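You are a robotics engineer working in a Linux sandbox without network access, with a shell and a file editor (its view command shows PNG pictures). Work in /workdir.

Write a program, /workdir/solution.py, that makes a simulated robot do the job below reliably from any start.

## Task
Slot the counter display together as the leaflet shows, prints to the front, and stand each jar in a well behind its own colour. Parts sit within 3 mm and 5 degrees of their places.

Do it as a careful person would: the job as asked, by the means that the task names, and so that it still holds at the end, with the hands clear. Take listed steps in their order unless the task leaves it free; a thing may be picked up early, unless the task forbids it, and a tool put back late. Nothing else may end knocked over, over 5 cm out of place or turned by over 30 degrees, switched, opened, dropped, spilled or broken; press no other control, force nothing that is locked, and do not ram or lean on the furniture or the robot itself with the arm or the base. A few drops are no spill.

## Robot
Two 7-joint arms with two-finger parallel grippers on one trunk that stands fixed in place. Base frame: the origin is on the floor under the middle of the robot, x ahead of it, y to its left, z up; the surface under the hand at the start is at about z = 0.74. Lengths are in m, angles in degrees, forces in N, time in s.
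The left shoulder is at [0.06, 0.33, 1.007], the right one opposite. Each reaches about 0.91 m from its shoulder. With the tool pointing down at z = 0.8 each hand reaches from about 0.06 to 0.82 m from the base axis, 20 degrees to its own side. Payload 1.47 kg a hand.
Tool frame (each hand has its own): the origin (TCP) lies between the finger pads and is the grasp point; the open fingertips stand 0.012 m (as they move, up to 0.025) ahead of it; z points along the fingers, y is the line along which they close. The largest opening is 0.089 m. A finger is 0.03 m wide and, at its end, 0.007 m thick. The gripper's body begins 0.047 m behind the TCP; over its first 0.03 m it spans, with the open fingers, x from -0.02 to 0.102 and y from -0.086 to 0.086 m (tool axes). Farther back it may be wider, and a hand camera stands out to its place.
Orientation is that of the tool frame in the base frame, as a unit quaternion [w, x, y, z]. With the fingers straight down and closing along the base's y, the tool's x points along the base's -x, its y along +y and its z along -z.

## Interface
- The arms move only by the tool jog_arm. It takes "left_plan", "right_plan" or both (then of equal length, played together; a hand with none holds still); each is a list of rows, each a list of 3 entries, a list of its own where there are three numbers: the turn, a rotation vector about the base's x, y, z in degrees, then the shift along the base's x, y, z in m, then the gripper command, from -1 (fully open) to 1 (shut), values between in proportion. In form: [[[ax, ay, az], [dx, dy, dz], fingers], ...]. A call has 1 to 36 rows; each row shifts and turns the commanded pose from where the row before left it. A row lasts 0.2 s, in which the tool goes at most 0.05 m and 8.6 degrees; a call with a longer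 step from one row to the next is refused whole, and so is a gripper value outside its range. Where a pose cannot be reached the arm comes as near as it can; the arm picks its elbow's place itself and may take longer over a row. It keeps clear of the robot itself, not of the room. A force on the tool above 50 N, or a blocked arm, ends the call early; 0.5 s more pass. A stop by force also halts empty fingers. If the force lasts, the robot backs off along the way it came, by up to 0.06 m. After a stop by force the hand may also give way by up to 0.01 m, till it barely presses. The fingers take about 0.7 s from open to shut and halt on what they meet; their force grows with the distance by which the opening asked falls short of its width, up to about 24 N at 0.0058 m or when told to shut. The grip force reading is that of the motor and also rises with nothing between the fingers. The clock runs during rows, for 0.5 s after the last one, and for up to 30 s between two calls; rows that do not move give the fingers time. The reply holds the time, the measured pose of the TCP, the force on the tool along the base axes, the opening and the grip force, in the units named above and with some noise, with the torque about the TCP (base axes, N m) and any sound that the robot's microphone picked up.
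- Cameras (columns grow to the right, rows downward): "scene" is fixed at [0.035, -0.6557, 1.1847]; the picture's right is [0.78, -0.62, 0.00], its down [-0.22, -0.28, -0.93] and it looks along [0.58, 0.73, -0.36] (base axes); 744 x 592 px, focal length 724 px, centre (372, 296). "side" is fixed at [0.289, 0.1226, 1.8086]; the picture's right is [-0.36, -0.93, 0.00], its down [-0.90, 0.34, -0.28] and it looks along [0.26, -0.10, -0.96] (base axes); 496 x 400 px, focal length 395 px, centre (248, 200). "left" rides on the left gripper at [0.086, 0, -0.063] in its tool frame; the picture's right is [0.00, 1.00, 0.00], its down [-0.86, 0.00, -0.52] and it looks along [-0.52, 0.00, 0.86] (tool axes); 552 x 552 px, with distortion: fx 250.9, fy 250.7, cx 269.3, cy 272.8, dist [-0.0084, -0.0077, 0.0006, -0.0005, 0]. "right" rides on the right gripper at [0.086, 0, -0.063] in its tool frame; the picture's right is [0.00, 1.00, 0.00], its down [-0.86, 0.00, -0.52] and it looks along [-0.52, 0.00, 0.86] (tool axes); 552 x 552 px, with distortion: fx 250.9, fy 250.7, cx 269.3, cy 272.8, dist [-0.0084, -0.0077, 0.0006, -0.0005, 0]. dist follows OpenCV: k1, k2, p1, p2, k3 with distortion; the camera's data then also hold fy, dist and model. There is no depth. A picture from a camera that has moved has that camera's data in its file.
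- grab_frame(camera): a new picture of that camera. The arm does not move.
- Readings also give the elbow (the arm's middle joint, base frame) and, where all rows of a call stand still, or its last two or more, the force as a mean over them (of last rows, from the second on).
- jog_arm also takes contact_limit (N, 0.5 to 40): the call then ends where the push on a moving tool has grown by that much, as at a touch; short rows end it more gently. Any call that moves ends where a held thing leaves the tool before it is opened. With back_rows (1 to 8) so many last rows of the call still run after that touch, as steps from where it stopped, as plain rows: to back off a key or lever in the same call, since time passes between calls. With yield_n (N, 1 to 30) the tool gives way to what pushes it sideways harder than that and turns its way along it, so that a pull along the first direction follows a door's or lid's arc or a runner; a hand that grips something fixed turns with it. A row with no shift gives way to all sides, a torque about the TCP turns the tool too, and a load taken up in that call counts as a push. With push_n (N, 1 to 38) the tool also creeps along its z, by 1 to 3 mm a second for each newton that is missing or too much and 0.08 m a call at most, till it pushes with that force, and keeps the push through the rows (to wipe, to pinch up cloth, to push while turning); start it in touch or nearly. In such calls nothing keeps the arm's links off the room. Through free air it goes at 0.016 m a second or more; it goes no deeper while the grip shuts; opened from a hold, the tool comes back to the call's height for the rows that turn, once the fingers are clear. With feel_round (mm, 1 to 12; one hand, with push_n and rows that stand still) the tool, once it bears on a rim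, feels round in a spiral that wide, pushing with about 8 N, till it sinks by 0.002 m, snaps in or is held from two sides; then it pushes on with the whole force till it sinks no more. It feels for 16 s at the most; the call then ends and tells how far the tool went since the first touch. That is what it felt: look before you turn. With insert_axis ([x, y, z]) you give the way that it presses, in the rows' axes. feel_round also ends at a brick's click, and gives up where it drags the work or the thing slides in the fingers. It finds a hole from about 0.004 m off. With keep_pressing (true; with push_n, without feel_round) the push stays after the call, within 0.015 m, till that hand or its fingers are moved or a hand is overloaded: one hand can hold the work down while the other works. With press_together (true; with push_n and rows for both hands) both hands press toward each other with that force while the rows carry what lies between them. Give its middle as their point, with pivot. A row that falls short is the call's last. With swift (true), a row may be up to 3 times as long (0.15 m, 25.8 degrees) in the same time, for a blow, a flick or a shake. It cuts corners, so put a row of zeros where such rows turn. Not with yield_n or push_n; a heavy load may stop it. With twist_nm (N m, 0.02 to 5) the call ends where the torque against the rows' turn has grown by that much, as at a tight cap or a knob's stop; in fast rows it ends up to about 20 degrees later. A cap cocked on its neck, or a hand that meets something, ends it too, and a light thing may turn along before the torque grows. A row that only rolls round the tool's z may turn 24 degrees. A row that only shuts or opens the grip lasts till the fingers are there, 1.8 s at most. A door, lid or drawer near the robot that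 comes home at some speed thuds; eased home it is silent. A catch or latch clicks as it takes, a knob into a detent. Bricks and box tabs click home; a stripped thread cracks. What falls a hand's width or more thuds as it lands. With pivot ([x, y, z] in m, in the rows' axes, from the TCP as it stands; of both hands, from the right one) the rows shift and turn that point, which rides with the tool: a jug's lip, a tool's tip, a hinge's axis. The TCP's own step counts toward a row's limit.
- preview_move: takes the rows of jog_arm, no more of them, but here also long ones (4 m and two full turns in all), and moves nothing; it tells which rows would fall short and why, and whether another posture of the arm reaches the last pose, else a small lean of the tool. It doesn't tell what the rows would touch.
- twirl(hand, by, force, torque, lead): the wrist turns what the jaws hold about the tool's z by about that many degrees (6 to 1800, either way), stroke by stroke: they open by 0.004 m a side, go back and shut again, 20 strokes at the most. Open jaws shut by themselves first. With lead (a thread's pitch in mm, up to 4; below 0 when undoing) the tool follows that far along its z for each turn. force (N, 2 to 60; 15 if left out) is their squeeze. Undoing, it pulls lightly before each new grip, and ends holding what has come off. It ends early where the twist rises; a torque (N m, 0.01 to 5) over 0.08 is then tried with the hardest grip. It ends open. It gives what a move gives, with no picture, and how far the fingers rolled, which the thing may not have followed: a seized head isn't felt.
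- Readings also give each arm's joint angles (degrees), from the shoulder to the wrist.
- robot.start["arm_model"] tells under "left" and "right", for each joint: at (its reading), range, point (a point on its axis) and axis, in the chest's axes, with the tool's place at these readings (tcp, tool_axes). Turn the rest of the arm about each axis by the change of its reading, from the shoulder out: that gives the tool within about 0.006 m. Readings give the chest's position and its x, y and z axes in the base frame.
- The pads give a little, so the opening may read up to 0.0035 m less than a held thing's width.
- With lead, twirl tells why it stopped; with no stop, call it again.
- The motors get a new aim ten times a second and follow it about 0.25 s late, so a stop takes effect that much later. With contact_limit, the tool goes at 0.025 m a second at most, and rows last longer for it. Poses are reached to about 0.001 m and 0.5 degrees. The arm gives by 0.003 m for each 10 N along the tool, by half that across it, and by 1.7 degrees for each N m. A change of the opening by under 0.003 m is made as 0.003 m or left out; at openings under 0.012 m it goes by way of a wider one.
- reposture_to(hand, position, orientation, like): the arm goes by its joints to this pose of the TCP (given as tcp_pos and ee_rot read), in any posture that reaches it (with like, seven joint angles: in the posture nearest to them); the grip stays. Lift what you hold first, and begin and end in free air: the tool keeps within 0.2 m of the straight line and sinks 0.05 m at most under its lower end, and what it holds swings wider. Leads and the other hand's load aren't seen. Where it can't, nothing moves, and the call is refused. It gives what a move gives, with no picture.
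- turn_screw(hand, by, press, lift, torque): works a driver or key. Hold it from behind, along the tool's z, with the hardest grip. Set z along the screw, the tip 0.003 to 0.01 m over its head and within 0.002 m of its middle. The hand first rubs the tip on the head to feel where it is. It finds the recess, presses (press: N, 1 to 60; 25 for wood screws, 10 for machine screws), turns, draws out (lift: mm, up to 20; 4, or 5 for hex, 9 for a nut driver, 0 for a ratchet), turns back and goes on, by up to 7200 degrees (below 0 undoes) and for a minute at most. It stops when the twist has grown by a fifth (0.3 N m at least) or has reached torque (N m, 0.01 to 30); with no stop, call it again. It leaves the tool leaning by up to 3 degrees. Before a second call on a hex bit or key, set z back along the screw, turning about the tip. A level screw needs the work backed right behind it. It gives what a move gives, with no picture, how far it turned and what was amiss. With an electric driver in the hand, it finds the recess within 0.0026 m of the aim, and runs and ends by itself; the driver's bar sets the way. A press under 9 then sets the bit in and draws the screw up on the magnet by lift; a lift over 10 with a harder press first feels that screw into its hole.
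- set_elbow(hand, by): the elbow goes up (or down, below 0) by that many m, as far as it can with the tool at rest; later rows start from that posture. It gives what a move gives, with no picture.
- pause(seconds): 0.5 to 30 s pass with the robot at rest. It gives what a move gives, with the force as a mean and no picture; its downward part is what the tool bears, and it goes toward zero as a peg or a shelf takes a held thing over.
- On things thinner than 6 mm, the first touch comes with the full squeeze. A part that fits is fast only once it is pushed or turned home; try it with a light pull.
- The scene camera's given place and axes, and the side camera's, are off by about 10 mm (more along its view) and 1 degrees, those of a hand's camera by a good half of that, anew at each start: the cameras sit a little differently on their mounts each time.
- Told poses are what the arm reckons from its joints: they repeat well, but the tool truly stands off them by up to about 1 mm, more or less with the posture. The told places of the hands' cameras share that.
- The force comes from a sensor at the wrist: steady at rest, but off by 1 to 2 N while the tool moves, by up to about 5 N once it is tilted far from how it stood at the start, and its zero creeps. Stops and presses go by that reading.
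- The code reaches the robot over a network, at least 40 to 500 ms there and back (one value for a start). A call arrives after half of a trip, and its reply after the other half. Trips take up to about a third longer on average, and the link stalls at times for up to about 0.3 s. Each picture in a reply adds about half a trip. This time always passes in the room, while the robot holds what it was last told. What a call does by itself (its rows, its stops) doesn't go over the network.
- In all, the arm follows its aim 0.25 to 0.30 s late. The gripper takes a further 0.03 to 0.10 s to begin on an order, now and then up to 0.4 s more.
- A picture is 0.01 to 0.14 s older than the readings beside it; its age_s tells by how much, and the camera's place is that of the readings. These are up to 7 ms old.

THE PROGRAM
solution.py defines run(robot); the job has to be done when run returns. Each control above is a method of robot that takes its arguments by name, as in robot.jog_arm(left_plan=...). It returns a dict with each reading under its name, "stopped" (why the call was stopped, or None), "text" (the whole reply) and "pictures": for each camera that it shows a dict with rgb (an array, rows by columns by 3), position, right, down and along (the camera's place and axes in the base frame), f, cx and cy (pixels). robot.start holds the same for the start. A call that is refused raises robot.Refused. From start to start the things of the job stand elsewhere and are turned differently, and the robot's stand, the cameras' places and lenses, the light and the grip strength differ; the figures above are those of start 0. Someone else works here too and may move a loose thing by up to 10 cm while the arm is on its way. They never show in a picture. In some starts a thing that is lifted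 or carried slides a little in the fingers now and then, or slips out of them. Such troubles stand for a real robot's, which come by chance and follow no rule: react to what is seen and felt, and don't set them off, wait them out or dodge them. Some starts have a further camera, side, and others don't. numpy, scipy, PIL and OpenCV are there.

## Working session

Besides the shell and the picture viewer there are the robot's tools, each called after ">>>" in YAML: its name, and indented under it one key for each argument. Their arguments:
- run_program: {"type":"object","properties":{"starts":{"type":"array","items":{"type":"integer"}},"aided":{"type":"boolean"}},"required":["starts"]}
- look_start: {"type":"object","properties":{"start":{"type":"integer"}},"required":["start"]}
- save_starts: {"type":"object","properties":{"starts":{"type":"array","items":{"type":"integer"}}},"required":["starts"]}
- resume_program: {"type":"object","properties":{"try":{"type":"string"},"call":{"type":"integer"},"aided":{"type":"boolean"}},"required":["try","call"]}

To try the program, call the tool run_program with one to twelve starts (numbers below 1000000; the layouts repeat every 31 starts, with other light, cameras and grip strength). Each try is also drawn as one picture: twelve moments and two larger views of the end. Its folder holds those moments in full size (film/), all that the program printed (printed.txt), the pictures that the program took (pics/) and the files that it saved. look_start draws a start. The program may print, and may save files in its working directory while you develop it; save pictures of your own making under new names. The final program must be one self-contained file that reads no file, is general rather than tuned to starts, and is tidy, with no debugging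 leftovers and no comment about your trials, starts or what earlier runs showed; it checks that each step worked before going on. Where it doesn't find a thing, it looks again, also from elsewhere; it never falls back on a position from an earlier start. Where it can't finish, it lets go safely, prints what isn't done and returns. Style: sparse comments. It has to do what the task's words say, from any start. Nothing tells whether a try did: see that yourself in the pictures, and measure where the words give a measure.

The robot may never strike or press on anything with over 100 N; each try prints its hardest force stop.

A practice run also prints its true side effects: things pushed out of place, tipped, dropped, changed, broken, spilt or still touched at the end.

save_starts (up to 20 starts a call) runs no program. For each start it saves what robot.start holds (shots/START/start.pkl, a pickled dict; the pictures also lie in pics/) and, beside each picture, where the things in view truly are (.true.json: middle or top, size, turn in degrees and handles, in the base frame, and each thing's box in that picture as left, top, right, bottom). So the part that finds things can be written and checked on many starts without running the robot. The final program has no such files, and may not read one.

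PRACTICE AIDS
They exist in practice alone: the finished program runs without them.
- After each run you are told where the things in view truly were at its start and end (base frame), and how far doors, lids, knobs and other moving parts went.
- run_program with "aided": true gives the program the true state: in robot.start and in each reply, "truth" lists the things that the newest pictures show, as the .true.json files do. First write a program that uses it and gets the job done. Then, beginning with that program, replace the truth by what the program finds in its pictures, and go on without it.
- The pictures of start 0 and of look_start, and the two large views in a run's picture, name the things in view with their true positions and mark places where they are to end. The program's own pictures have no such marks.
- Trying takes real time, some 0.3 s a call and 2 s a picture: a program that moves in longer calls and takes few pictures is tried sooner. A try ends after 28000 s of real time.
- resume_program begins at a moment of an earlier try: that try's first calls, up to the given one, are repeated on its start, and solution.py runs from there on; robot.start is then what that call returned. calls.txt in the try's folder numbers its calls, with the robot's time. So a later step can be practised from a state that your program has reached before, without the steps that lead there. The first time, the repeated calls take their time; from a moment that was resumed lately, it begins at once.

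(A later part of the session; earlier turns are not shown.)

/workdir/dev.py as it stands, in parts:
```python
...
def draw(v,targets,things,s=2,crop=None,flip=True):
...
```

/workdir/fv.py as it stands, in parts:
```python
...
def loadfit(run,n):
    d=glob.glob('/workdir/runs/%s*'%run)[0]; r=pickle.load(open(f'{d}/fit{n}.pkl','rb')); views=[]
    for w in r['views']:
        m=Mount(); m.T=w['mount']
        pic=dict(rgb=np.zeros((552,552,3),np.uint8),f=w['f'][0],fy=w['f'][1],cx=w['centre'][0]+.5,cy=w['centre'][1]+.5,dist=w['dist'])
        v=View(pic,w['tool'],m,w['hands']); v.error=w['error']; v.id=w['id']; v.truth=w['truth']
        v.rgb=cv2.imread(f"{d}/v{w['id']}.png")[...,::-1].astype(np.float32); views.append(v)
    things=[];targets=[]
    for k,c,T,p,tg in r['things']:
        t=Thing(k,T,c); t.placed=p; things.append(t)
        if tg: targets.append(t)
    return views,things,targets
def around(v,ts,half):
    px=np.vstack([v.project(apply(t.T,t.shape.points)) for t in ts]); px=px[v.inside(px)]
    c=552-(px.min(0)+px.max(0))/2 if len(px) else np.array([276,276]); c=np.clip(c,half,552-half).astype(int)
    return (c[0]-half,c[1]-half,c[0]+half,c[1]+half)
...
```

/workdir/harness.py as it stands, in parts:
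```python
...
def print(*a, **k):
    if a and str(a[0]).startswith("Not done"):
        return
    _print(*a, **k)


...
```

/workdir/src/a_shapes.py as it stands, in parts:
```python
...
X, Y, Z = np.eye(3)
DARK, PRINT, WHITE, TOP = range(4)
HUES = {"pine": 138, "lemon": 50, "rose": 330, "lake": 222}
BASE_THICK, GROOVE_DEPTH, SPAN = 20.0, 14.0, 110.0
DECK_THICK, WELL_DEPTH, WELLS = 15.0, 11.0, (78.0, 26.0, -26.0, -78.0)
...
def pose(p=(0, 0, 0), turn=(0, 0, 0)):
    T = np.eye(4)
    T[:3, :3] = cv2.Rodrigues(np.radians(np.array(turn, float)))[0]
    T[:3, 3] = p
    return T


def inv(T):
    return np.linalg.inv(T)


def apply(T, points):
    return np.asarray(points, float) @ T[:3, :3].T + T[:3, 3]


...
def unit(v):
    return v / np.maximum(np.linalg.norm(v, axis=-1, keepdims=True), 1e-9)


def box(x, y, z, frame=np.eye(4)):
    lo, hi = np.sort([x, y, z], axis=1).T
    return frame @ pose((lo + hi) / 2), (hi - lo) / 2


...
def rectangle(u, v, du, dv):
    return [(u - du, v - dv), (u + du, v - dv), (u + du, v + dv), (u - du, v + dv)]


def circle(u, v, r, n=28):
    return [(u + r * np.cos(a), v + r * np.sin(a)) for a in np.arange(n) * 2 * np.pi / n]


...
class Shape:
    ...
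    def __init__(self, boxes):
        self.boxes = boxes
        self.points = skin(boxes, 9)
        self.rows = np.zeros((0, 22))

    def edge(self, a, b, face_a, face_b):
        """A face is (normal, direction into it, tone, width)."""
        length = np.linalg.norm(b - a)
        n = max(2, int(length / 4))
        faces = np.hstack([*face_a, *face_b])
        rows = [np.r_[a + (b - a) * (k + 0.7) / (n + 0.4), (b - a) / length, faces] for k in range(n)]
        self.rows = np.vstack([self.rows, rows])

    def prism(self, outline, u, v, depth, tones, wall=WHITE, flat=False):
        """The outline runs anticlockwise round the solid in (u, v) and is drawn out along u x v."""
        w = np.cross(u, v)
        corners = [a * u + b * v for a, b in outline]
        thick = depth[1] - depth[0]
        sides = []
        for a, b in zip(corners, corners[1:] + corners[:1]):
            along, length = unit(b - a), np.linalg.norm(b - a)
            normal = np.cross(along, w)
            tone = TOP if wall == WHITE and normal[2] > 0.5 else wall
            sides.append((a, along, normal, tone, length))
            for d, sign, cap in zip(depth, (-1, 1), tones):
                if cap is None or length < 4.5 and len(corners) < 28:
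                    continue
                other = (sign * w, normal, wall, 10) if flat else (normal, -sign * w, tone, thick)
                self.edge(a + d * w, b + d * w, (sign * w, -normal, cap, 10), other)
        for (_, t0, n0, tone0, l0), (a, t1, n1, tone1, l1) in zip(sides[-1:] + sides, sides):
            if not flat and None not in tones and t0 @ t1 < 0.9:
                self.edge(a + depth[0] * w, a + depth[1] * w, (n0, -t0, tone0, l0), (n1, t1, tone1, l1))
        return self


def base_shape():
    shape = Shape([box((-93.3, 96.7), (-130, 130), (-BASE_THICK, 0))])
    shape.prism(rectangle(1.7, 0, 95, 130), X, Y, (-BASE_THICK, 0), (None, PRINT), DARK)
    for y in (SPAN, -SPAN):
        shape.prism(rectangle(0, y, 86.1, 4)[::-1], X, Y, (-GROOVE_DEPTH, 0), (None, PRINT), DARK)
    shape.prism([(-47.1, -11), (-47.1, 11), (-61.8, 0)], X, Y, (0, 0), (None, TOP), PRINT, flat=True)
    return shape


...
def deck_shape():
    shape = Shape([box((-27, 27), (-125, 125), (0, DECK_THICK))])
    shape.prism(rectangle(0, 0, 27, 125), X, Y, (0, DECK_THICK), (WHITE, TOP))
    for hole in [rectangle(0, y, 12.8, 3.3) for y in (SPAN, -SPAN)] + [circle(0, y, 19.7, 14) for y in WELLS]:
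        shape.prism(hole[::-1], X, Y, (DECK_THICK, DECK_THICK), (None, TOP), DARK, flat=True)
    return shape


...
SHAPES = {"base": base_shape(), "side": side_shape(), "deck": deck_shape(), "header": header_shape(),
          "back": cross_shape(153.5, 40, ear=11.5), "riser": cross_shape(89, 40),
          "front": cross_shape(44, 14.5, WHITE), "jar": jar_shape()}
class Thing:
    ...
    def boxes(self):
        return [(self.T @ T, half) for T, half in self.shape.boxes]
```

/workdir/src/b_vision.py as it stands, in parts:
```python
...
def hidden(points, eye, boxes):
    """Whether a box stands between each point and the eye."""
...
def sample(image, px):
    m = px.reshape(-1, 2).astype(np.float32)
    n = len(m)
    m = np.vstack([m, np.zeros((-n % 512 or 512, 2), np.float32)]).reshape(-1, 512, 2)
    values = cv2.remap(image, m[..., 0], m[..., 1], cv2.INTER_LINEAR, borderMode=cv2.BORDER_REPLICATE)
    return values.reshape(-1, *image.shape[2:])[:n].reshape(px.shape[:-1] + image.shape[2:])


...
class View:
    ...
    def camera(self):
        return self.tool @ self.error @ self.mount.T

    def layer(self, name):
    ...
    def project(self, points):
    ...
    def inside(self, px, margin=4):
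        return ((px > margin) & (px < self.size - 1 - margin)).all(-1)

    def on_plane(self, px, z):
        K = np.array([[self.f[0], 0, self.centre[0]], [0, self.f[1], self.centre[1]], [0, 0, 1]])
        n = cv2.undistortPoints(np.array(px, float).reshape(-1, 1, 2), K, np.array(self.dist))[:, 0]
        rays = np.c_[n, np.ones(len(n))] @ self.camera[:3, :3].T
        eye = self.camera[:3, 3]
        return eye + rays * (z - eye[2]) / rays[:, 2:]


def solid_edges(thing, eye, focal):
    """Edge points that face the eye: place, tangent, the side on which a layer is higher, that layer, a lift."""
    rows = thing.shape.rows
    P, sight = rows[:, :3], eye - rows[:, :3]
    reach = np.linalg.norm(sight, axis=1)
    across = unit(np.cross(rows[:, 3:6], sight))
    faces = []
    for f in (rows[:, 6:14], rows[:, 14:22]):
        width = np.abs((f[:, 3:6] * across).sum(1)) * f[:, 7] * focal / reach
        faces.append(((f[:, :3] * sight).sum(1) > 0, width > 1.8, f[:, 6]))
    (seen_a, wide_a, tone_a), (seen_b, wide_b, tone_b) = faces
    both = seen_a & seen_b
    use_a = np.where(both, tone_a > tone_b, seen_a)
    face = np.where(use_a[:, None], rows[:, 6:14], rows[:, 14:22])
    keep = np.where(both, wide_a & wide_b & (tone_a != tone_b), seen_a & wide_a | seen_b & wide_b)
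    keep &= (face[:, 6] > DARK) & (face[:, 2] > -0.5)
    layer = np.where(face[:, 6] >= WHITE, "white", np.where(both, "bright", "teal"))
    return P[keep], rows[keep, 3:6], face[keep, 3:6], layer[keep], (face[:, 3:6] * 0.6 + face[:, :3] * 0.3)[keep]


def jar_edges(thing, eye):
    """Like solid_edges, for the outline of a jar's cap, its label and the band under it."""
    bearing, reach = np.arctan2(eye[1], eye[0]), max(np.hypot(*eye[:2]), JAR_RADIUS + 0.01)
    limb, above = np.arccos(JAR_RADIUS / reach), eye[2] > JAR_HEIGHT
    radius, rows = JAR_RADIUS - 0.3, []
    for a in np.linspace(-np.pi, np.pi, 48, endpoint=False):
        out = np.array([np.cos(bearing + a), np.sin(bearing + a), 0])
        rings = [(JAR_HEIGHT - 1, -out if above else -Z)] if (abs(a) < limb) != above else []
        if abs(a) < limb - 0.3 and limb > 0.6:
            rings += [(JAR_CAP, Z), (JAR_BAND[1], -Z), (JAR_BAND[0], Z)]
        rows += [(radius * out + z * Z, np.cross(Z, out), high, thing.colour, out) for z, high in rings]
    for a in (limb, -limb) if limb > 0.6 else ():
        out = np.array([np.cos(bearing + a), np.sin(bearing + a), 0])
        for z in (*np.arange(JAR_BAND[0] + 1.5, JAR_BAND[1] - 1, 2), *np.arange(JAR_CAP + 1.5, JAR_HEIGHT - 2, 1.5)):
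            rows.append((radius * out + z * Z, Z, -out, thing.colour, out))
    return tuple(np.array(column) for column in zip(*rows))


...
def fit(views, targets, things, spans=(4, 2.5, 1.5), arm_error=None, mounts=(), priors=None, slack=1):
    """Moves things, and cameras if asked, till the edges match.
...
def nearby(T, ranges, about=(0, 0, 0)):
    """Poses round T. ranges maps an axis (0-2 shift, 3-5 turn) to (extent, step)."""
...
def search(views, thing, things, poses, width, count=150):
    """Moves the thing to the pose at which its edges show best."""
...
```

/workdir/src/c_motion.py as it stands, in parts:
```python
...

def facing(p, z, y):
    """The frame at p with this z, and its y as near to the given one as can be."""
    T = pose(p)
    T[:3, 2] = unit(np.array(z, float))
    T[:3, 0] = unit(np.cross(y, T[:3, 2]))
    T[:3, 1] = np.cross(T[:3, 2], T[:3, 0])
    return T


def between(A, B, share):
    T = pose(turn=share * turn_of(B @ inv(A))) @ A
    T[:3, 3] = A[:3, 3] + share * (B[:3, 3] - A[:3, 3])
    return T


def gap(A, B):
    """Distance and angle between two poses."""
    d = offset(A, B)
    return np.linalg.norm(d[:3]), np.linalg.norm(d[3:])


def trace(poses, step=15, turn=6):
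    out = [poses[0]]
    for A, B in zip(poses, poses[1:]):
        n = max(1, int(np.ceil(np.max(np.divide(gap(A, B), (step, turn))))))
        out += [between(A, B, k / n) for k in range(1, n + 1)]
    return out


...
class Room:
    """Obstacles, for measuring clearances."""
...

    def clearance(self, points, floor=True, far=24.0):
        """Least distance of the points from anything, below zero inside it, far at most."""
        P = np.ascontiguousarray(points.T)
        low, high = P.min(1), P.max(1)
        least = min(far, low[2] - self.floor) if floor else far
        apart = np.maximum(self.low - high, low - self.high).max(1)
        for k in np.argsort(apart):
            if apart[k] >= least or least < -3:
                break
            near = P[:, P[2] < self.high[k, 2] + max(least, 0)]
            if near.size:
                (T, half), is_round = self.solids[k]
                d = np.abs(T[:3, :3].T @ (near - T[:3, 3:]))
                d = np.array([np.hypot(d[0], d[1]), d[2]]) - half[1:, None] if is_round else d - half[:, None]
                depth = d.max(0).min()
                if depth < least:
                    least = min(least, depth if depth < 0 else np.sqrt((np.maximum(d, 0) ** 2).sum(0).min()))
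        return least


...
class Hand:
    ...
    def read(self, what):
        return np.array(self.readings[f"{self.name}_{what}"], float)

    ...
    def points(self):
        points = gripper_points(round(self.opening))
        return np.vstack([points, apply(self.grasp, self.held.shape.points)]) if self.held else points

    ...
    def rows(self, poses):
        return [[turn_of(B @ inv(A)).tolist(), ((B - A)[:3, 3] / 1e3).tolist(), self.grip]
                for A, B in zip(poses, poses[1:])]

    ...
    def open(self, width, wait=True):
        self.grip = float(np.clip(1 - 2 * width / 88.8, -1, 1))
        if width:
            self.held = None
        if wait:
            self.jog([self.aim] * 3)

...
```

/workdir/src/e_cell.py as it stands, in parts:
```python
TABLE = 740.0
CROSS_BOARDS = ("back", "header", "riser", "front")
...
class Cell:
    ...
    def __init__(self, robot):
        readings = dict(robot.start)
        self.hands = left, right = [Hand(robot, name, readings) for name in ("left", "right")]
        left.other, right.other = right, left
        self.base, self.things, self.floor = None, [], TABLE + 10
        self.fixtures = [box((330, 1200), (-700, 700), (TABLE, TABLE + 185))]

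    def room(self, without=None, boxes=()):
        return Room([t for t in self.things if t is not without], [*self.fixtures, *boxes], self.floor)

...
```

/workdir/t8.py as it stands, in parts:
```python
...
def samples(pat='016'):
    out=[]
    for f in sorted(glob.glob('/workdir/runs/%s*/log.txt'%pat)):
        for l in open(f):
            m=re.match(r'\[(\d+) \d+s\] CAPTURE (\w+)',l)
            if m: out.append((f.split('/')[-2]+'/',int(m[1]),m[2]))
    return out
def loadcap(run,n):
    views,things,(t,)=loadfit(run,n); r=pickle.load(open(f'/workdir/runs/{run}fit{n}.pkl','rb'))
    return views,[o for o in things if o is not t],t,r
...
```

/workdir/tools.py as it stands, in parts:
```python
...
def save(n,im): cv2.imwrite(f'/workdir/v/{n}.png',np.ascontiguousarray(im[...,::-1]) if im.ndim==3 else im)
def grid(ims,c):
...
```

View /workdir/v/g.png

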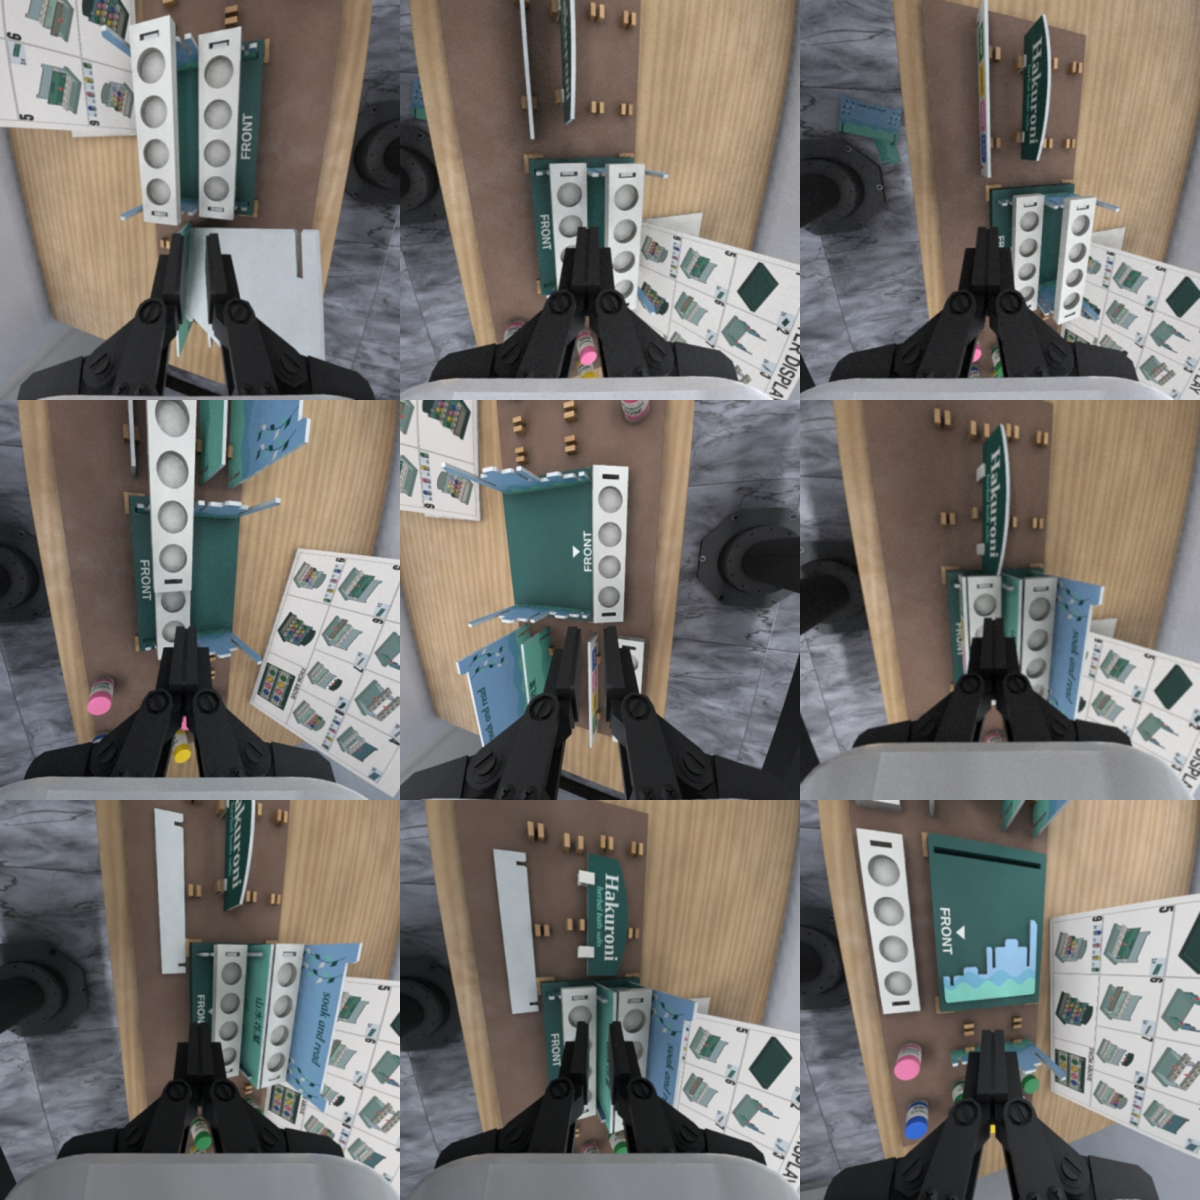

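```bash
cd /workdir && sed -i "s|d=glob.glob('/workdir/runs/%s\*'%run)\[0\]|d='/workdir/runs/'+run if run.endswith('/') else glob.glob('/workdir/runs/%s*'%run)[0]|" fv.py && python3 t8.py 2>&1 | cut -c1-300
```

```text
[{'name': 'stepped side board', 'centre': [0.671, 0.175, 0.822], 'size': [0.005, 0.168, 0.134], 'yaw': -90.0, 'tilt': 0, 'foot_top_z': [0.755, 0.889]}]
016_start15/ 357 pine [ 618. -241.  767.] 6 4
016_start15/ 393 lemon [ 415. -460.  758.] 6 4
016_start15/ 488 pine [ 489. -270.  777.] 6 4
016_start15/ 540 lemon [ 521. -235.  777.] 6 4
016_start15/ 576 rose [ 533. -142.  780.] 6 4
016_start4/ 343 pine [ 667. -259.  767.] 6 4
016_start4/ 413 rose [ 553. -237.  767.] 6 4
016_start4/ 476 pine [ 588. -246.  767.] 6 4
016_start4/ 539 rose [ 629. -208.  791.] 6 4
016_start6/ 441 lemon [ 569. -193.  767.] 6 4
016_start6/ 503 lake [ 522. -262.  777.] 6 4
016_start6/ 566 lemon [ 599. -300.  777.] 6 4
016_start6/ 628 lake [ 692. -247.  777.] 6 4
```

View /workdir/v/g.png

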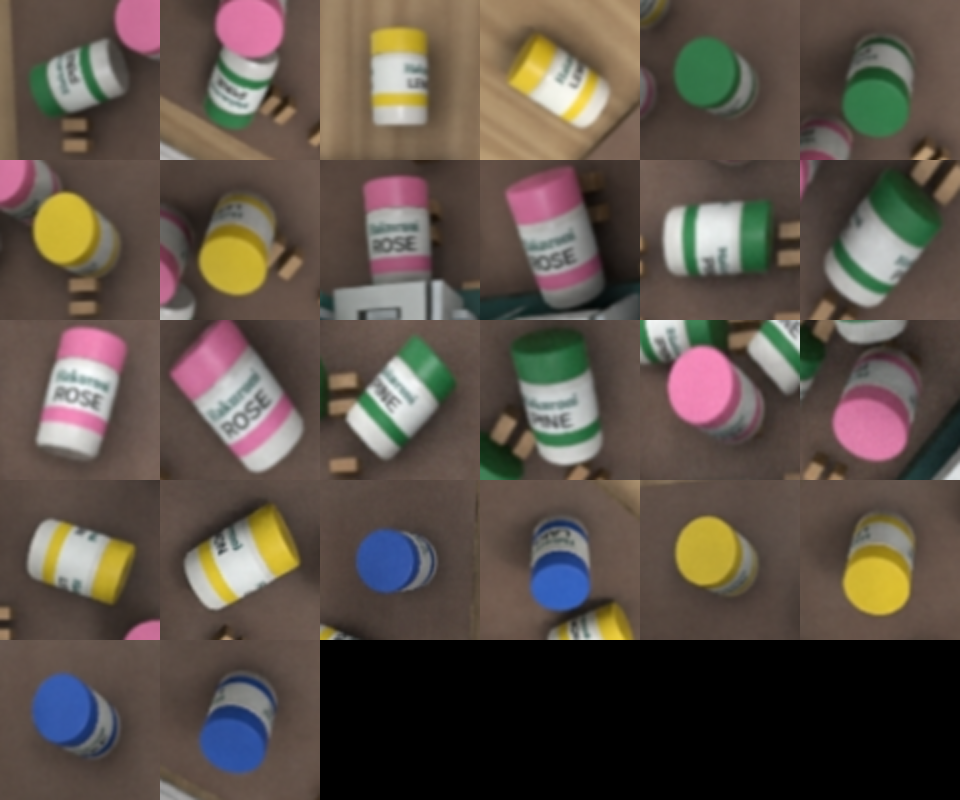

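```bash
cd /workdir && python3 - <<'E'
import re
s=open('src/c_motion.py').read()
s=s.replace('''    def clearance(self, points, floor=True, far=24.0):''','''    def depths(self, points):
        """Roughly how far each point lies outside everything."""
        least = points[:, 2] - self.floor
        for (T, half), _ in self.solids:
            least = np.minimum(least, (np.abs((points - T[:3, 3]) @ T[:3, :3]) - half).max(1))
        return least

    def clearance(self, points, floor=True, far=24.0):''')
open('src/c_motion.py','w').write(s)
E
cat > proto.py <<'E'
def edge_cloud(views, heights):
    """Points on the edges in the first view, at the heights where the views from beside it agree."""
    first = views[0]
    px = np.argwhere(cv2.Canny(np.clip(first.rgb, 0, 255).astype(np.uint8), 40, 90))[:, ::-1].astype(float)
    px = px[~hidden(first.on_plane(px, heights[-1]), first.camera[:3, 3], first.hands)][::1 + len(px) // 9000]
    patch = np.array([(i, j) for i in (-2, 0, 2) for j in (-2, 0, 2)] + [(1, 0), (-1, 0), (0, 1), (0, -1)])
    wanted, costs = sample(first.rgb, px[:, None] + patch), []
    for z in heights:
        P, cost = first.on_plane(px, z), []
        for view in views[1:]:
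            d = sample(view.rgb, view.project(P)[:, None] + patch) - wanted
            cost.append(np.abs(d - 0.7 * d.mean(1, keepdims=True)).mean((1, 2)))
        costs.append(np.minimum(cost, 16).mean(0))
    costs = np.array(costs)
    k, n = np.clip(costs.argmin(0), 1, len(heights) - 2), np.arange(len(px))
    below, least, above = costs[k - 1, n], costs[k, n], costs[k + 1, n]
    z = heights[k] + (heights[1] - heights[0]) * 0.5 * (below - above) / np.maximum(below + above - 2 * least, 1e-3)
    good = (least < np.minimum(below, above)) & (least < 0.62 * np.median(costs, 0))
    return first.on_plane(px[good], z[good, None])
E
cat > t9.py <<'E'
from t8 import *
exec(open('proto.py').read())
ims=[]
for run,n,k in samples():
    if k=='jar': continue
    views,things,t,r=loadcap(run,n); t0=time.time()
    P=edge_cloud(views[:r['n']],np.arange(TABLE-6,TABLE+200,3))
    d=Room(things,r['fixtures'],-1e9).depths(P)
    print(run,n,k,len(P),(d>3).sum(),'%.1f'%(time.time()-t0))
    im=np.zeros((400,400,3),np.uint8); c=t.T[:3,3]
    col=cv2.applyColorMap(np.clip((P[:,2]-735)*2.2,0,255).astype(np.uint8)[:,None],cv2.COLORMAP_TURBO)[:,0,::-1]
    for p,dd,cc in zip(P,d,col):
        i,j=int(200-(p[0]-c[0])/1.6),int(200-(p[1]-c[1])/1.6)
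        if 0<=i<400 and 0<=j<400: im[i,j]=np.maximum(cc,60) if dd>3 else (70,70,70)
    ims.append(cv2.dilate(im,np.ones((2,2))))
save('g',grid(ims[:12],4))
E
python3 t9.py
```

```text
016_start0/ 122 side 4695 754 0.9
016_start1/ 148 side 4507 945 0.9
016_start10/ 178 deck 3098 1005 0.9
016_start15/ 319 header 3174 1371 0.8
016_start3/ 199 deck 4290 2079 0.9
016_start4/ 233 back 2519 810 0.5
016_start4/ 269 riser 2451 686 0.7
016_start4/ 305 front 2540 746 0.8
016_start6/ 339 front 3249 443 0.8
016_start6/ 375 header 3383 1559 0.8
016_start9/ 218 deck 4368 1404 0.9
```

View /workdir/v/g.png

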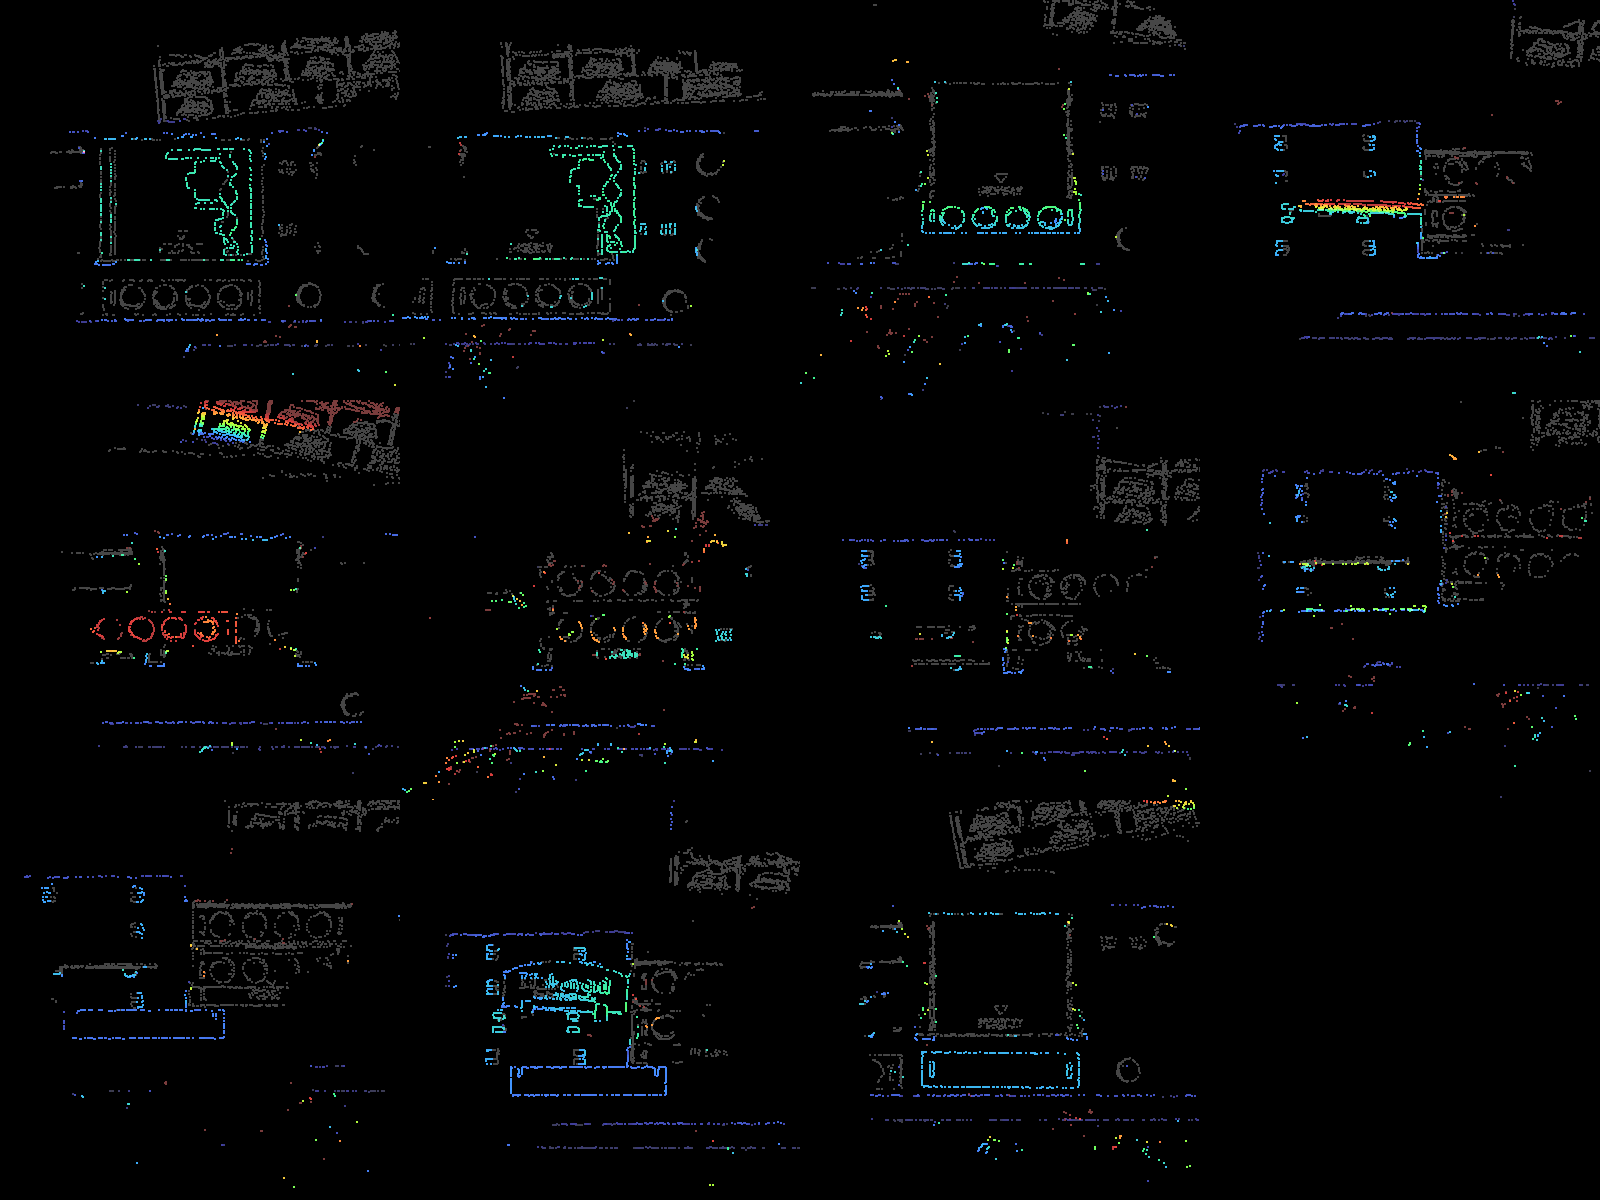

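```bash
cd /workdir && python3 - <<'E'
s=open('src/a_shapes.py').read()
s=s.replace('''        self.rows = np.zeros((0, 22))
''','''        self.rows, self.long_edges = np.zeros((0, 22)), []
''').replace('''        self.rows = np.vstack([self.rows, rows])
''','''        self.rows = np.vstack([self.rows, rows])
        if length > 120:
            self.long_edges.append(facing((a + b) / 2, b - a, face_a[0]))
''')
c=open('src/c_motion.py').read()
i=c.index('def facing'); j=c.index('def between')
f=c[i:j]; c=c[:i]+c[j:]
i=c.index('def gap'); j=c.index('def trace')
g=c[i:j]; c=c[:i]+c[j:]
s=s.replace('def box(x, y',f+g+'def box(x, y')
open('src/a_shapes.py','w').write(s); open('src/c_motion.py','w').write(c)
E
cat >> proto.py <<'E'


def straight_runs(cloud, count):
    """Frames whose z lies along the longest rows of points."""
    random = np.random.default_rng(0)
    for _ in range(count):
        if len(cloud) < 20:
            return
        a, b = cloud[random.integers(len(cloud), size=(2, 2500))]
        length = np.linalg.norm(b - a, axis=1)
        a, along, length = (v[(length > 30) & (length < 250)] for v in (a, unit(b - a), length))
        t = along @ cloud.T - (along * a).sum(1)[:, None]
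        near = (cloud ** 2).sum(1) - 2 * a @ cloud.T + (a ** 2).sum(1)[:, None] - t ** 2 < 2.5 ** 2
        near &= (t >= 0) & (t <= length[:, None])
        if not len(near):
            return
        row = near[near.sum(1).argmax()]
        middle = cloud[row].mean(0)
        yield facing(middle, np.linalg.svd(cloud[row] - middle, full_matrices=False)[2][0], Z + 0.01 * X)
        cloud = cloud[~row]


def outline_poses(shape, cloud, count, cell=2.0):
    """Poses that lay a shape's edges on the points, the best first."""
    corner = cloud.min(0) - 5 * cell
    cells = ((cloud - corner) / cell).astype(int)
    near = np.zeros(cells.max(0) + 6, np.float32)
    near[tuple(cells.T)] = 1
    near = np.minimum(ndimage.gaussian_filter(near, 1.2) * 16, 1)
    P = shape.rows[::1 + len(shape.rows) // 150, :3].astype(np.float32)
    scored = []
    for line, edge, flip in itertools.product(straight_runs(cloud, 10), shape.long_edges, (0, 180)):
        poses = nearby(line, {2: (80, 4), 5: (180, 6)}) @ pose(turn=flip * X) @ inv(edge)
        M = ((poses[:, :3] - np.c_[np.zeros((3, 3)), corner]) / cell).astype(np.float32)
        cells = (M[:, :, :3] @ P.T + M[:, :, 3:]).astype(np.int32)
        score = near.ravel()[np.ravel_multi_index(cells.swapaxes(0, 1), near.shape, "clip")].mean(1)
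        scored.append((score.max(), poses[score.argmax()]))
    found = []
    for _, T in sorted(scored, key=lambda pair: -pair[0]):
        if all(np.any(np.greater(gap(T, other), (10, 10))) for other in found):
            found.append(T)
    return found[:count]


def paleness(view, thing, things):
    """The share of a board's face that shows no colour."""
    eye = view.camera[:3, 3]
    P = apply(thing.T, [(4 * np.sign(apply(inv(thing.T), eye)[0]), y, z) for y in range(-90, 91, 6) for z in (28, 33)])
    px = view.project(P)
    rgb = sample(view.rgb, px[view.inside(px) & ~hidden(P, eye, view.hands + [b for t in things for b in t.boxes()])])
    return rgb.min(1) > 0.8 * rgb.max(1)


def fallen_board(kind, views, things, room):
    cloud = edge_cloud(views[:4], np.arange(TABLE - 6, TABLE + 200, 3))
    cloud = cloud[room.depths(cloud) > 3]
    out = []
    for T in outline_poses(SHAPES[kind], cloud, 12):
        thing = Thing(kind, T)
        if kind in CROSS_BOARDS:
            votes = np.hstack([paleness(v, thing, things) == (apply(inv(T), v.camera[:3, 3])[0] > 0) for v in views])
            if len(votes) and votes.mean() < 0.5:
                thing.T = T @ pose(turn=180 * Z)
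        middle = thing.shape.points.mean(0)
        search(views, thing, things, nearby(thing.T, dict.fromkeys(range(3), (4, 2)), middle), 1.8, 100)
        share, points = fit(views, {thing: (5, 5, 5, 4, 4, 4)}, things, (4, 3, 2, 1.5))[thing]
        out.append(((share - 0.4) * points, share, points, thing))
    return sorted(out, key=lambda o: -o[0])
E
cat > t9.py <<'E'
from t8 import *
from scipy import ndimage
exec(open('proto.py').read())
NAME={'side':'side board','deck':'deck','front':'front board','riser':'riser','back':'back board','header':'header'}
ims=[]
for run,n,k in samples(sys.argv[1]):
    if k=='jar': continue
    views,things,t,r=loadcap(run,n); t0=time.time()
    res=fallen_board(k,views,things,Room(things,r['fixtures'],-1e9))
    tr={tuple(x['centre']):x for v in views for x in v.truth or [] if NAME[k] in x['name']}
    print(run,n,k,'%.1fs'%(time.time()-t0),[(x['centre'],x['tilt']) for x in tr.values()])
    for sc,sh,pts,o in res[:3]:
        lo,hi=o.shape.points.min(0),o.shape.points.max(0)
        print('    %.0f %.2f %d'%(sc,sh,pts),apply(o.T,(lo+hi)/2).round(),'x',o.T[:3,0].round(2),'z',o.T[:3,2].round(2),'pen %.1f'%Room(things).clearance(apply(o.T,o.shape.points)))
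    o=res[0][3]; v=views[0]; ims.append(draw(v,[o],things,1,around(v,[o],130)))
save('g',grid(ims,4))
E
python3 t9.py 016
```

```text
016_start0/ 122 side 3.1s [([0.619, 0.021, 0.771], 90), ([0.623, -0.155, 0.816], 0)]
    239 0.63 1057 [618.  21. 774.] x [1.   0.02 0.  ] z [-0.02  1.    0.04] pen 0.1
    35 0.44 919 [650.  38. 770.] x [ 0. -1.  0.] z [-1.   -0.    0.06] pen -4.9
    -27 0.36 695 [611.  20. 766.] x [-1.   -0.02 -0.  ] z [-0.02  0.99 -0.11] pen -10.0
016_start1/ 148 side 3.1s [([0.621, 0.175, 0.822], 0), ([0.622, -0.032, 0.771], 90)]
    265 0.67 997 [621. -32. 776.] x [1.   0.01 0.01] z [-0.01  1.    0.04] pen 0.9
    2 0.40 917 [623. -32. 779.] x [-1.    0.    0.04] z [0.01 1.   0.07] pen 0.8
    -54 0.35 984 [635. -15. 780.] x [ 0.02 -1.   -0.05] z [-1.   -0.02 -0.04] pen 3.2
016_start10/ 178 deck 2.9s [([0.467, 0.25, 0.756], 0), ([0.506, -0.035, 0.768], 25)]
    1026 1.00 1720 [507. -35. 767.] x [-0.91  0.   -0.42] z [-0.42 -0.    0.91] pen 0.5
    1026 1.00 1720 [507. -35. 767.] x [ 0.91 -0.    0.42] z [-0.42 -0.    0.91] pen 0.5
    1026 1.00 1720 [507. -35. 767.] x [ 0.91 -0.    0.42] z [-0.42 -0.    0.91] pen 0.5
016_start15/ 319 header 2.7s [([0.549, 0.242, 0.796], 11)]
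    480 0.86 1044 [550. 243. 796.] x [ 0.98 -0.03 -0.18] z [0.18 0.02 0.98] pen -0.1
    480 0.86 1044 [550. 243. 796.] x [ 0.98 -0.03 -0.18] z [0.18 0.02 0.98] pen -0.1
    -37 0.34 663 [553. 244. 813.] x [ 0.98 -0.03 -0.19] z [-0.19 -0.1  -0.98] pen 1.6
016_start3/ 199 deck 3.0s [([0.628, 0.183, 0.833], 5), ([0.632, 0.065, 0.806], 0)]
    6 0.80 15 [967.  13. 847.] x [-0.51 -0.56 -0.66] z [ 0.84 -0.17 -0.51] pen 24.0
    3 0.67 12 [978. -39. 882.] x [0.52 0.18 0.83] z [ 0.85 -0.17 -0.5 ] pen 24.0
    2 0.58 12 [970. -18. 864.] x [-0.51 -0.57 -0.65] z [ 0.84 -0.18 -0.5 ] pen 24.0
016_start4/ 233 back 3.6s [([0.604, 0.169, 0.871], 66)]
    -35 0.33 489 [365.  26. 800.] x [ 0.4  -0.01  0.92] z [-0.01 -1.   -0.01] pen 24.0
    -69 0.29 607 [415.  45. 778.] x [ 0.4  -0.01  0.92] z [ 0.92  0.   -0.4 ] pen 24.0
    -70 0.28 592 [415.  -1. 778.] x [0.4  0.01 0.92] z [ 0.92 -0.   -0.4 ] pen 24.0
016_start4/ 269 riser 2.8s [([0.254, 0.232, 0.002], 90)]
    -84 0.30 819 [442. -72. 697.] x [-1.   -0.    0.03] z [ 0.03 -0.    1.  ] pen 24.0
    -157 0.01 405 [438. 107. 737.] x [ 0.09 -0.01 -1.  ] z [-1.    0.02 -0.09] pen 24.0
    -164 0.01 421 [439.  48. 736.] x [ 0.1  -0.01 -1.  ] z [-1.   -0.01 -0.1 ] pen 24.0
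016_start4/ 305 front 3.1s [([0.564, 0.248, 0.771], 0)]
    823 0.90 1661 [563. 249. 770.] x [ 1.    0.01 -0.01] z [ 0.01 -0.    1.  ] pen 24.0
    822 0.89 1661 [563. 249. 770.] x [ 1.    0.01 -0.01] z [ 0.01 -0.    1.  ] pen 24.0
    820 0.89 1659 [563. 249. 770.] x [ 1.    0.01 -0.01] z [ 0.01 -0.    1.  ] pen 24.0
016_start6/ 339 front 2.7s [([0.547, 0.266, 0.751], 90)]
    340 0.97 593 [547. 266. 752.] x [-0.  0.  1.] z [-1. -0. -0.] pen 7.4
    339 0.97 593 [547. 266. 752.] x [-0.01  0.    1.  ] z [-1.   -0.   -0.01] pen 7.4
    286 0.91 560 [547. 266. 752.] x [-0.01  0.    1.  ] z [1.   0.   0.01] pen 7.5
016_start6/ 375 header 2.7s [([0.691, 0.303, 0.764], 90)]
    318 0.90 637 [691. 303. 763.] x [ 0.   -0.13 -0.99] z [ 1.   -0.05  0.01] pen 8.7
    105 0.60 530 [554. 241. 753.] x [-0.1 -0.   1. ] z [1.  0.  0.1] pen -9.9
    16 0.43 613 [540. 241. 751.] x [0.04 0.01 1.  ] z [-1.    0.    0.04] pen -7.0
016_start9/ 218 deck 2.8s [([0.517, 0.3, 0.756], 0), ([0.52, 0.015, 0.756], 180)]
    248 0.56 1540 [520.  15. 757.] x [ 1.   -0.01  0.  ] z [-0.  0.  1.] pen 24.0
    248 0.56 1540 [520.  15. 757.] x [-1.    0.01 -0.  ] z [-0.  0.  1.] pen 24.0
    248 0.56 1540 [520.  15. 757.] x [-1.    0.01 -0.  ] z [-0.  0.  1.] pen 24.0
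```

```bash
cd /workdir && cat > t10.py <<'E'
from t8 import *
from scipy import ndimage
exec(open('proto.py').read())
views,things,t,r=loadcap('016_start0/',122)
o=fallen_board('side',views,things,Room(things,r['fixtures'],-1e9))[0][3]
ims=[draw(v,[o],things,3,around(v,[o],80)) for v in (views[0],views[4])]
v=views[0]; c=around(v,[o],80)
for name in ('teal','white'):
    L=np.clip(v.layer(name)*2+30,0,255).astype(np.uint8)[::-1,::-1][c[1]:c[3],c[0]:c[2]]; ims.append(cv2.resize(L,None,fx=3,fy=3))
save('g',grid(ims[:3],3))
E
python3 t10.py
```

```text
(no output)
```

View /workdir/v/g.png

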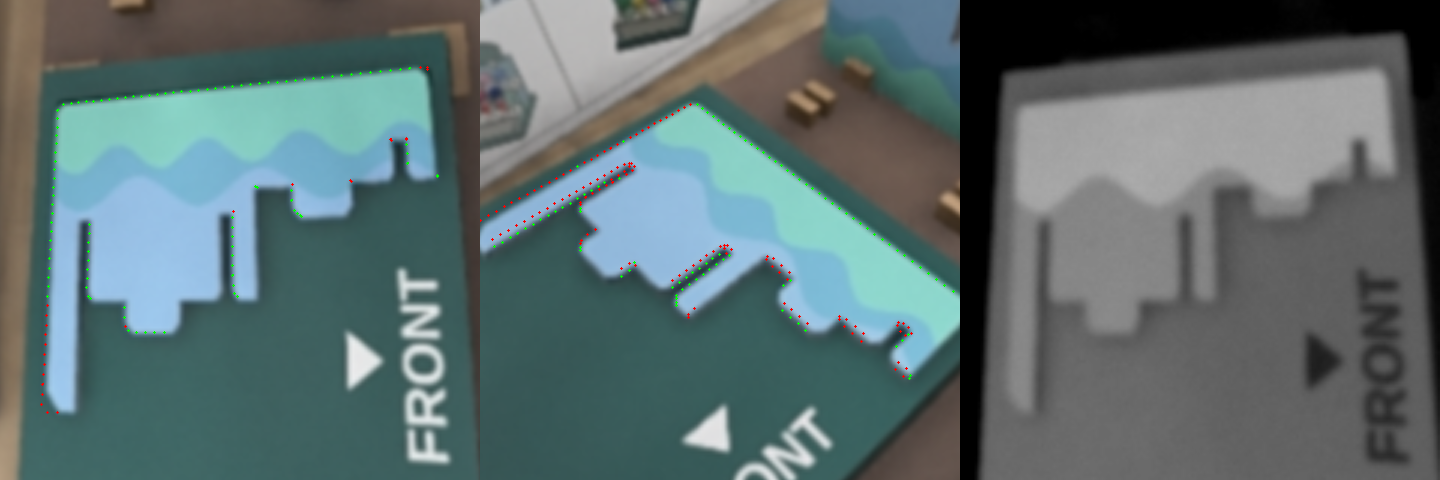

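```bash
cd /workdir && python3 - <<'E'
s=open('src/a_shapes.py').read()
s=s.replace("DARK, PRINT, WHITE, TOP = range(4)","DARK, PRINT, WHITE = range(3)")
s=s.replace('''            tone = TOP if wall == WHITE and normal[2] > 0.5 else wall
            sides.append((a, along, normal, tone, length))''','''            sides.append((a, along, normal, length))''')
s=s.replace("(normal, -sign * w, tone, thick)","(normal, -sign * w, wall, thick)")
s=s.replace("for (_, t0, n0, tone0, l0), (a, t1, n1, tone1, l1) in","for (_, t0, n0, l0), (a, t1, n1, l1) in")
s=s.replace("(n0, -t0, tone0, l0), (n1, t1, tone1, l1))","(n0, -t0, wall, l0), (n1, t1, wall, l1))")
s=s.replace("(None, TOP)","(None, WHITE)").replace("(WHITE, TOP)","(WHITE, WHITE)")
s=s.replace('''    for hole in [rectangle(0, y, 12.8, 3.3) for y in (SPAN, -SPAN)] + [circle(0, y, 19.7, 14) for y in WELLS]:
        shape.prism(hole[::-1], X, Y, (DECK_THICK, DECK_THICK), (None, WHITE), DARK, flat=True)
''','''    for y in (SPAN, -SPAN):
        shape.prism(rectangle(0, y, 12.8, 3.3)[::-1], X, Y, (0, DECK_THICK), (WHITE, WHITE), DARK, flat=True)
    for y in WELLS:
        shape.prism(circle(0, y, 19.7, 14)[::-1], X, Y, (0, DECK_THICK), (None, WHITE), DARK, flat=True)
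''')
assert 'TOP' not in s
open('src/a_shapes.py','w').write(s)
s=open('src/b_vision.py').read()
old=s[s.index("    faces = []\n    for f in (rows"):s.index("def jar_edges")]
new='''    up, faces = thing.T[2, :3], []
    for f in (rows[:, 6:14], rows[:, 14:22]):
        width = np.abs((f[:, 3:6] * across).sum(1)) * f[:, 7] * focal / reach
        shine = f[:, 6] + 1.5 * (f[:, :3] @ up > 0.6)
        faces.append(((f[:, :3] * sight).sum(1) > 0, width > 1.8, shine))
    (seen_a, wide_a, shine_a), (seen_b, wide_b, shine_b) = faces
    both = seen_a & seen_b
    face = np.where(np.where(both, shine_a > shine_b, seen_a)[:, None], rows[:, 6:14], rows[:, 14:22])
    keep = np.where(both, wide_a & wide_b & (shine_a != shine_b), seen_a & wide_a | seen_b & wide_b)
    keep &= (face[:, 6] > DARK) & (face[:, :3] @ up > -0.5)
    beside_dark = both & (np.minimum(rows[:, 12], rows[:, 20]) == DARK)
    layer = np.where(face[:, 6] == WHITE, "white", np.where(beside_dark, "bright", "teal"))
    return P[keep], rows[keep, 3:6], face[keep, 3:6], layer[keep], (face[:, 3:6] * 0.6 + face[:, :3] * 0.3)[keep]


'''
s=s.replace(old,new)
open('src/b_vision.py','w').write(s)
s=open('proto.py').read()
s=s.replace('''        near = (cloud ** 2).sum(1) - 2 * a @ cloud.T + (a ** 2).sum(1)[:, None] - t ** 2 < 2.5 ** 2
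        near &= (t >= 0) & (t <= length[:, None])
        if not len(near):
            return
        row = near[near.sum(1).argmax()]
''','''        off = (cloud ** 2).sum(1) - 2 * a @ cloud.T + (a ** 2).sum(1)[:, None] - t ** 2
        off[(t < 0) | (t > length[:, None])] = np.inf
        if not len(off):
            return
        row = off[((off < 2.5 ** 2).sum(1) - 0.4 * (off < 7 ** 2).sum(1)).argmax()] < 2.5 ** 2
''')
s=s.replace('''    near = np.minimum(ndimage.gaussian_filter(near, 1.2) * 16, 1)
''','''    near = np.minimum(ndimage.gaussian_filter(near, 1.2) * 16, 1)
    near -= ndimage.uniform_filter(near, 9)
''')
s=s.replace('''def fallen_board(kind, views, things, room):
    cloud = edge_cloud(views[:4], np.arange(TABLE - 6, TABLE + 200, 3))
    cloud = cloud[room.depths(cloud) > 3]
    out = []
    for T in outline_poses(SHAPES[kind], cloud, 12):
        thing = Thing(kind, T)
''','''def fallen_board(kind, views, things, room):
    cloud = edge_cloud(views[:4], np.arange(TABLE - 6, TABLE + 200, 3))
    cloud = cloud[room.depths(cloud) > 3]
    out = []
    poses = outline_poses(SHAPES[kind], cloud, 8)
    if kind == "deck":
        poses += [T @ pose(turn=180 * Y) for T in poses[:3]]
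    for T in poses:
        thing = Thing(kind, T)
''')
open('proto.py','w').write(s)
E
python3 t9.py 016 | grep -v -A3 "start4/ 2[36]" | awk '!/^    /{n=0} n++<3' 
```

```text
016_start0/ 122 side 2.8s [([0.619, 0.021, 0.771], 90), ([0.623, -0.155, 0.816], 0)]
    385 0.78 1015 [618.  21. 772.] x [ 1.    0.02 -0.  ] z [-0.02  1.   -0.  ] pen 0.6
    -8 0.39 1003 [689.  22. 772.] x [-1.   -0.02  0.  ] z [-0.02  1.   -0.01] pen -0.4
016_start1/ 148 side 3.0s [([0.621, 0.175, 0.822], 0), ([0.622, -0.032, 0.771], 90)]
    355 0.77 952 [622. -32. 773.] x [1.   0.01 0.  ] z [-0.01  1.    0.  ] pen 0.5
    354 0.77 952 [622. -32. 773.] x [1.   0.01 0.  ] z [-0.01  1.   -0.  ] pen 0.5
016_start10/ 178 deck 3.3s [([0.467, 0.25, 0.756], 0), ([0.506, -0.035, 0.768], 25)]
    1026 1.00 1720 [507. -35. 767.] x [-0.91  0.   -0.42] z [-0.42 -0.    0.91] pen 0.5
    1026 1.00 1720 [507. -35. 767.] x [ 0.91 -0.    0.42] z [-0.42 -0.    0.91] pen 0.5
016_start15/ 319 header 2.5s [([0.549, 0.242, 0.796], 11)]
    478 0.86 1044 [550. 243. 796.] x [ 0.98 -0.03 -0.18] z [0.18 0.02 0.98] pen -0.1
    478 0.86 1044 [550. 243. 796.] x [ 0.98 -0.03 -0.18] z [0.18 0.02 0.98] pen -0.0
016_start3/ 199 deck 3.7s [([0.628, 0.183, 0.833], 5), ([0.632, 0.065, 0.806], 0)]
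    58 0.49 624 [987. -44. 875.] x [ 0.59 -0.14  0.8 ] z [ 0.77 -0.2  -0.6 ] pen 24.0
    51 0.48 605 [989. -58. 873.] x [-0.5   0.11 -0.86] z [ 0.84 -0.2  -0.51] pen 24.0
016_start4/ 233 back 3.5s [([0.604, 0.169, 0.871], 66)]
    -71 0.28 596 [415.  -1. 778.] x [0.4  0.01 0.92] z [ 0.92 -0.   -0.4 ] pen 24.0
    -74 0.28 612 [416.  41. 782.] x [ 0.45 -0.01  0.89] z [ 0.89  0.   -0.45] pen 24.0
016_start4/ 269 riser 2.5s [([0.254, 0.232, 0.002], 90)]
    -75 0.15 304 [399. -60. 753.] x [0.31 0.04 0.95] z [ 0.95  0.01 -0.31] pen 24.0
    -142 0.25 937 [446. -79. 697.] x [-1.   -0.   -0.05] z [-0.05 -0.    1.  ] pen 24.0
016_start4/ 305 front 2.8s [([0.564, 0.248, 0.771], 0)]
    819 0.89 1658 [563. 249. 770.] x [ 1.    0.01 -0.01] z [ 0.01 -0.    1.  ] pen 24.0
    763 0.86 1673 [563. 249. 769.] x [ 1.    0.   -0.01] z [-0.01 -0.   -1.  ] pen 24.0
016_start6/ 339 front 2.3s [([0.547, 0.266, 0.751], 90)]
    341 0.98 592 [547. 266. 752.] x [-0.01  0.    1.  ] z [-1.   -0.   -0.01] pen 7.4
    341 0.98 592 [547. 266. 752.] x [-0.01  0.    1.  ] z [-1.   -0.   -0.01] pen 7.4
016_start6/ 375 header 2.3s [([0.691, 0.303, 0.764], 90)]
    105 0.60 530 [554. 241. 753.] x [-0.1 -0.   1. ] z [1.  0.  0.1] pen -9.9
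    105 0.60 530 [554. 241. 753.] x [-0.1 -0.   1. ] z [1.  0.  0.1] pen -9.9
016_start9/ 218 deck 2.8s [([0.517, 0.3, 0.756], 0), ([0.52, 0.015, 0.756], 180)]
    517 1.00 868 [520.  15. 757.] x [ 1.   -0.01  0.  ] z [ 0. -0. -1.] pen 24.0
    517 1.00 868 [520.  15. 757.] x [-1.    0.01 -0.  ] z [ 0. -0. -1.] pen 24.0
```

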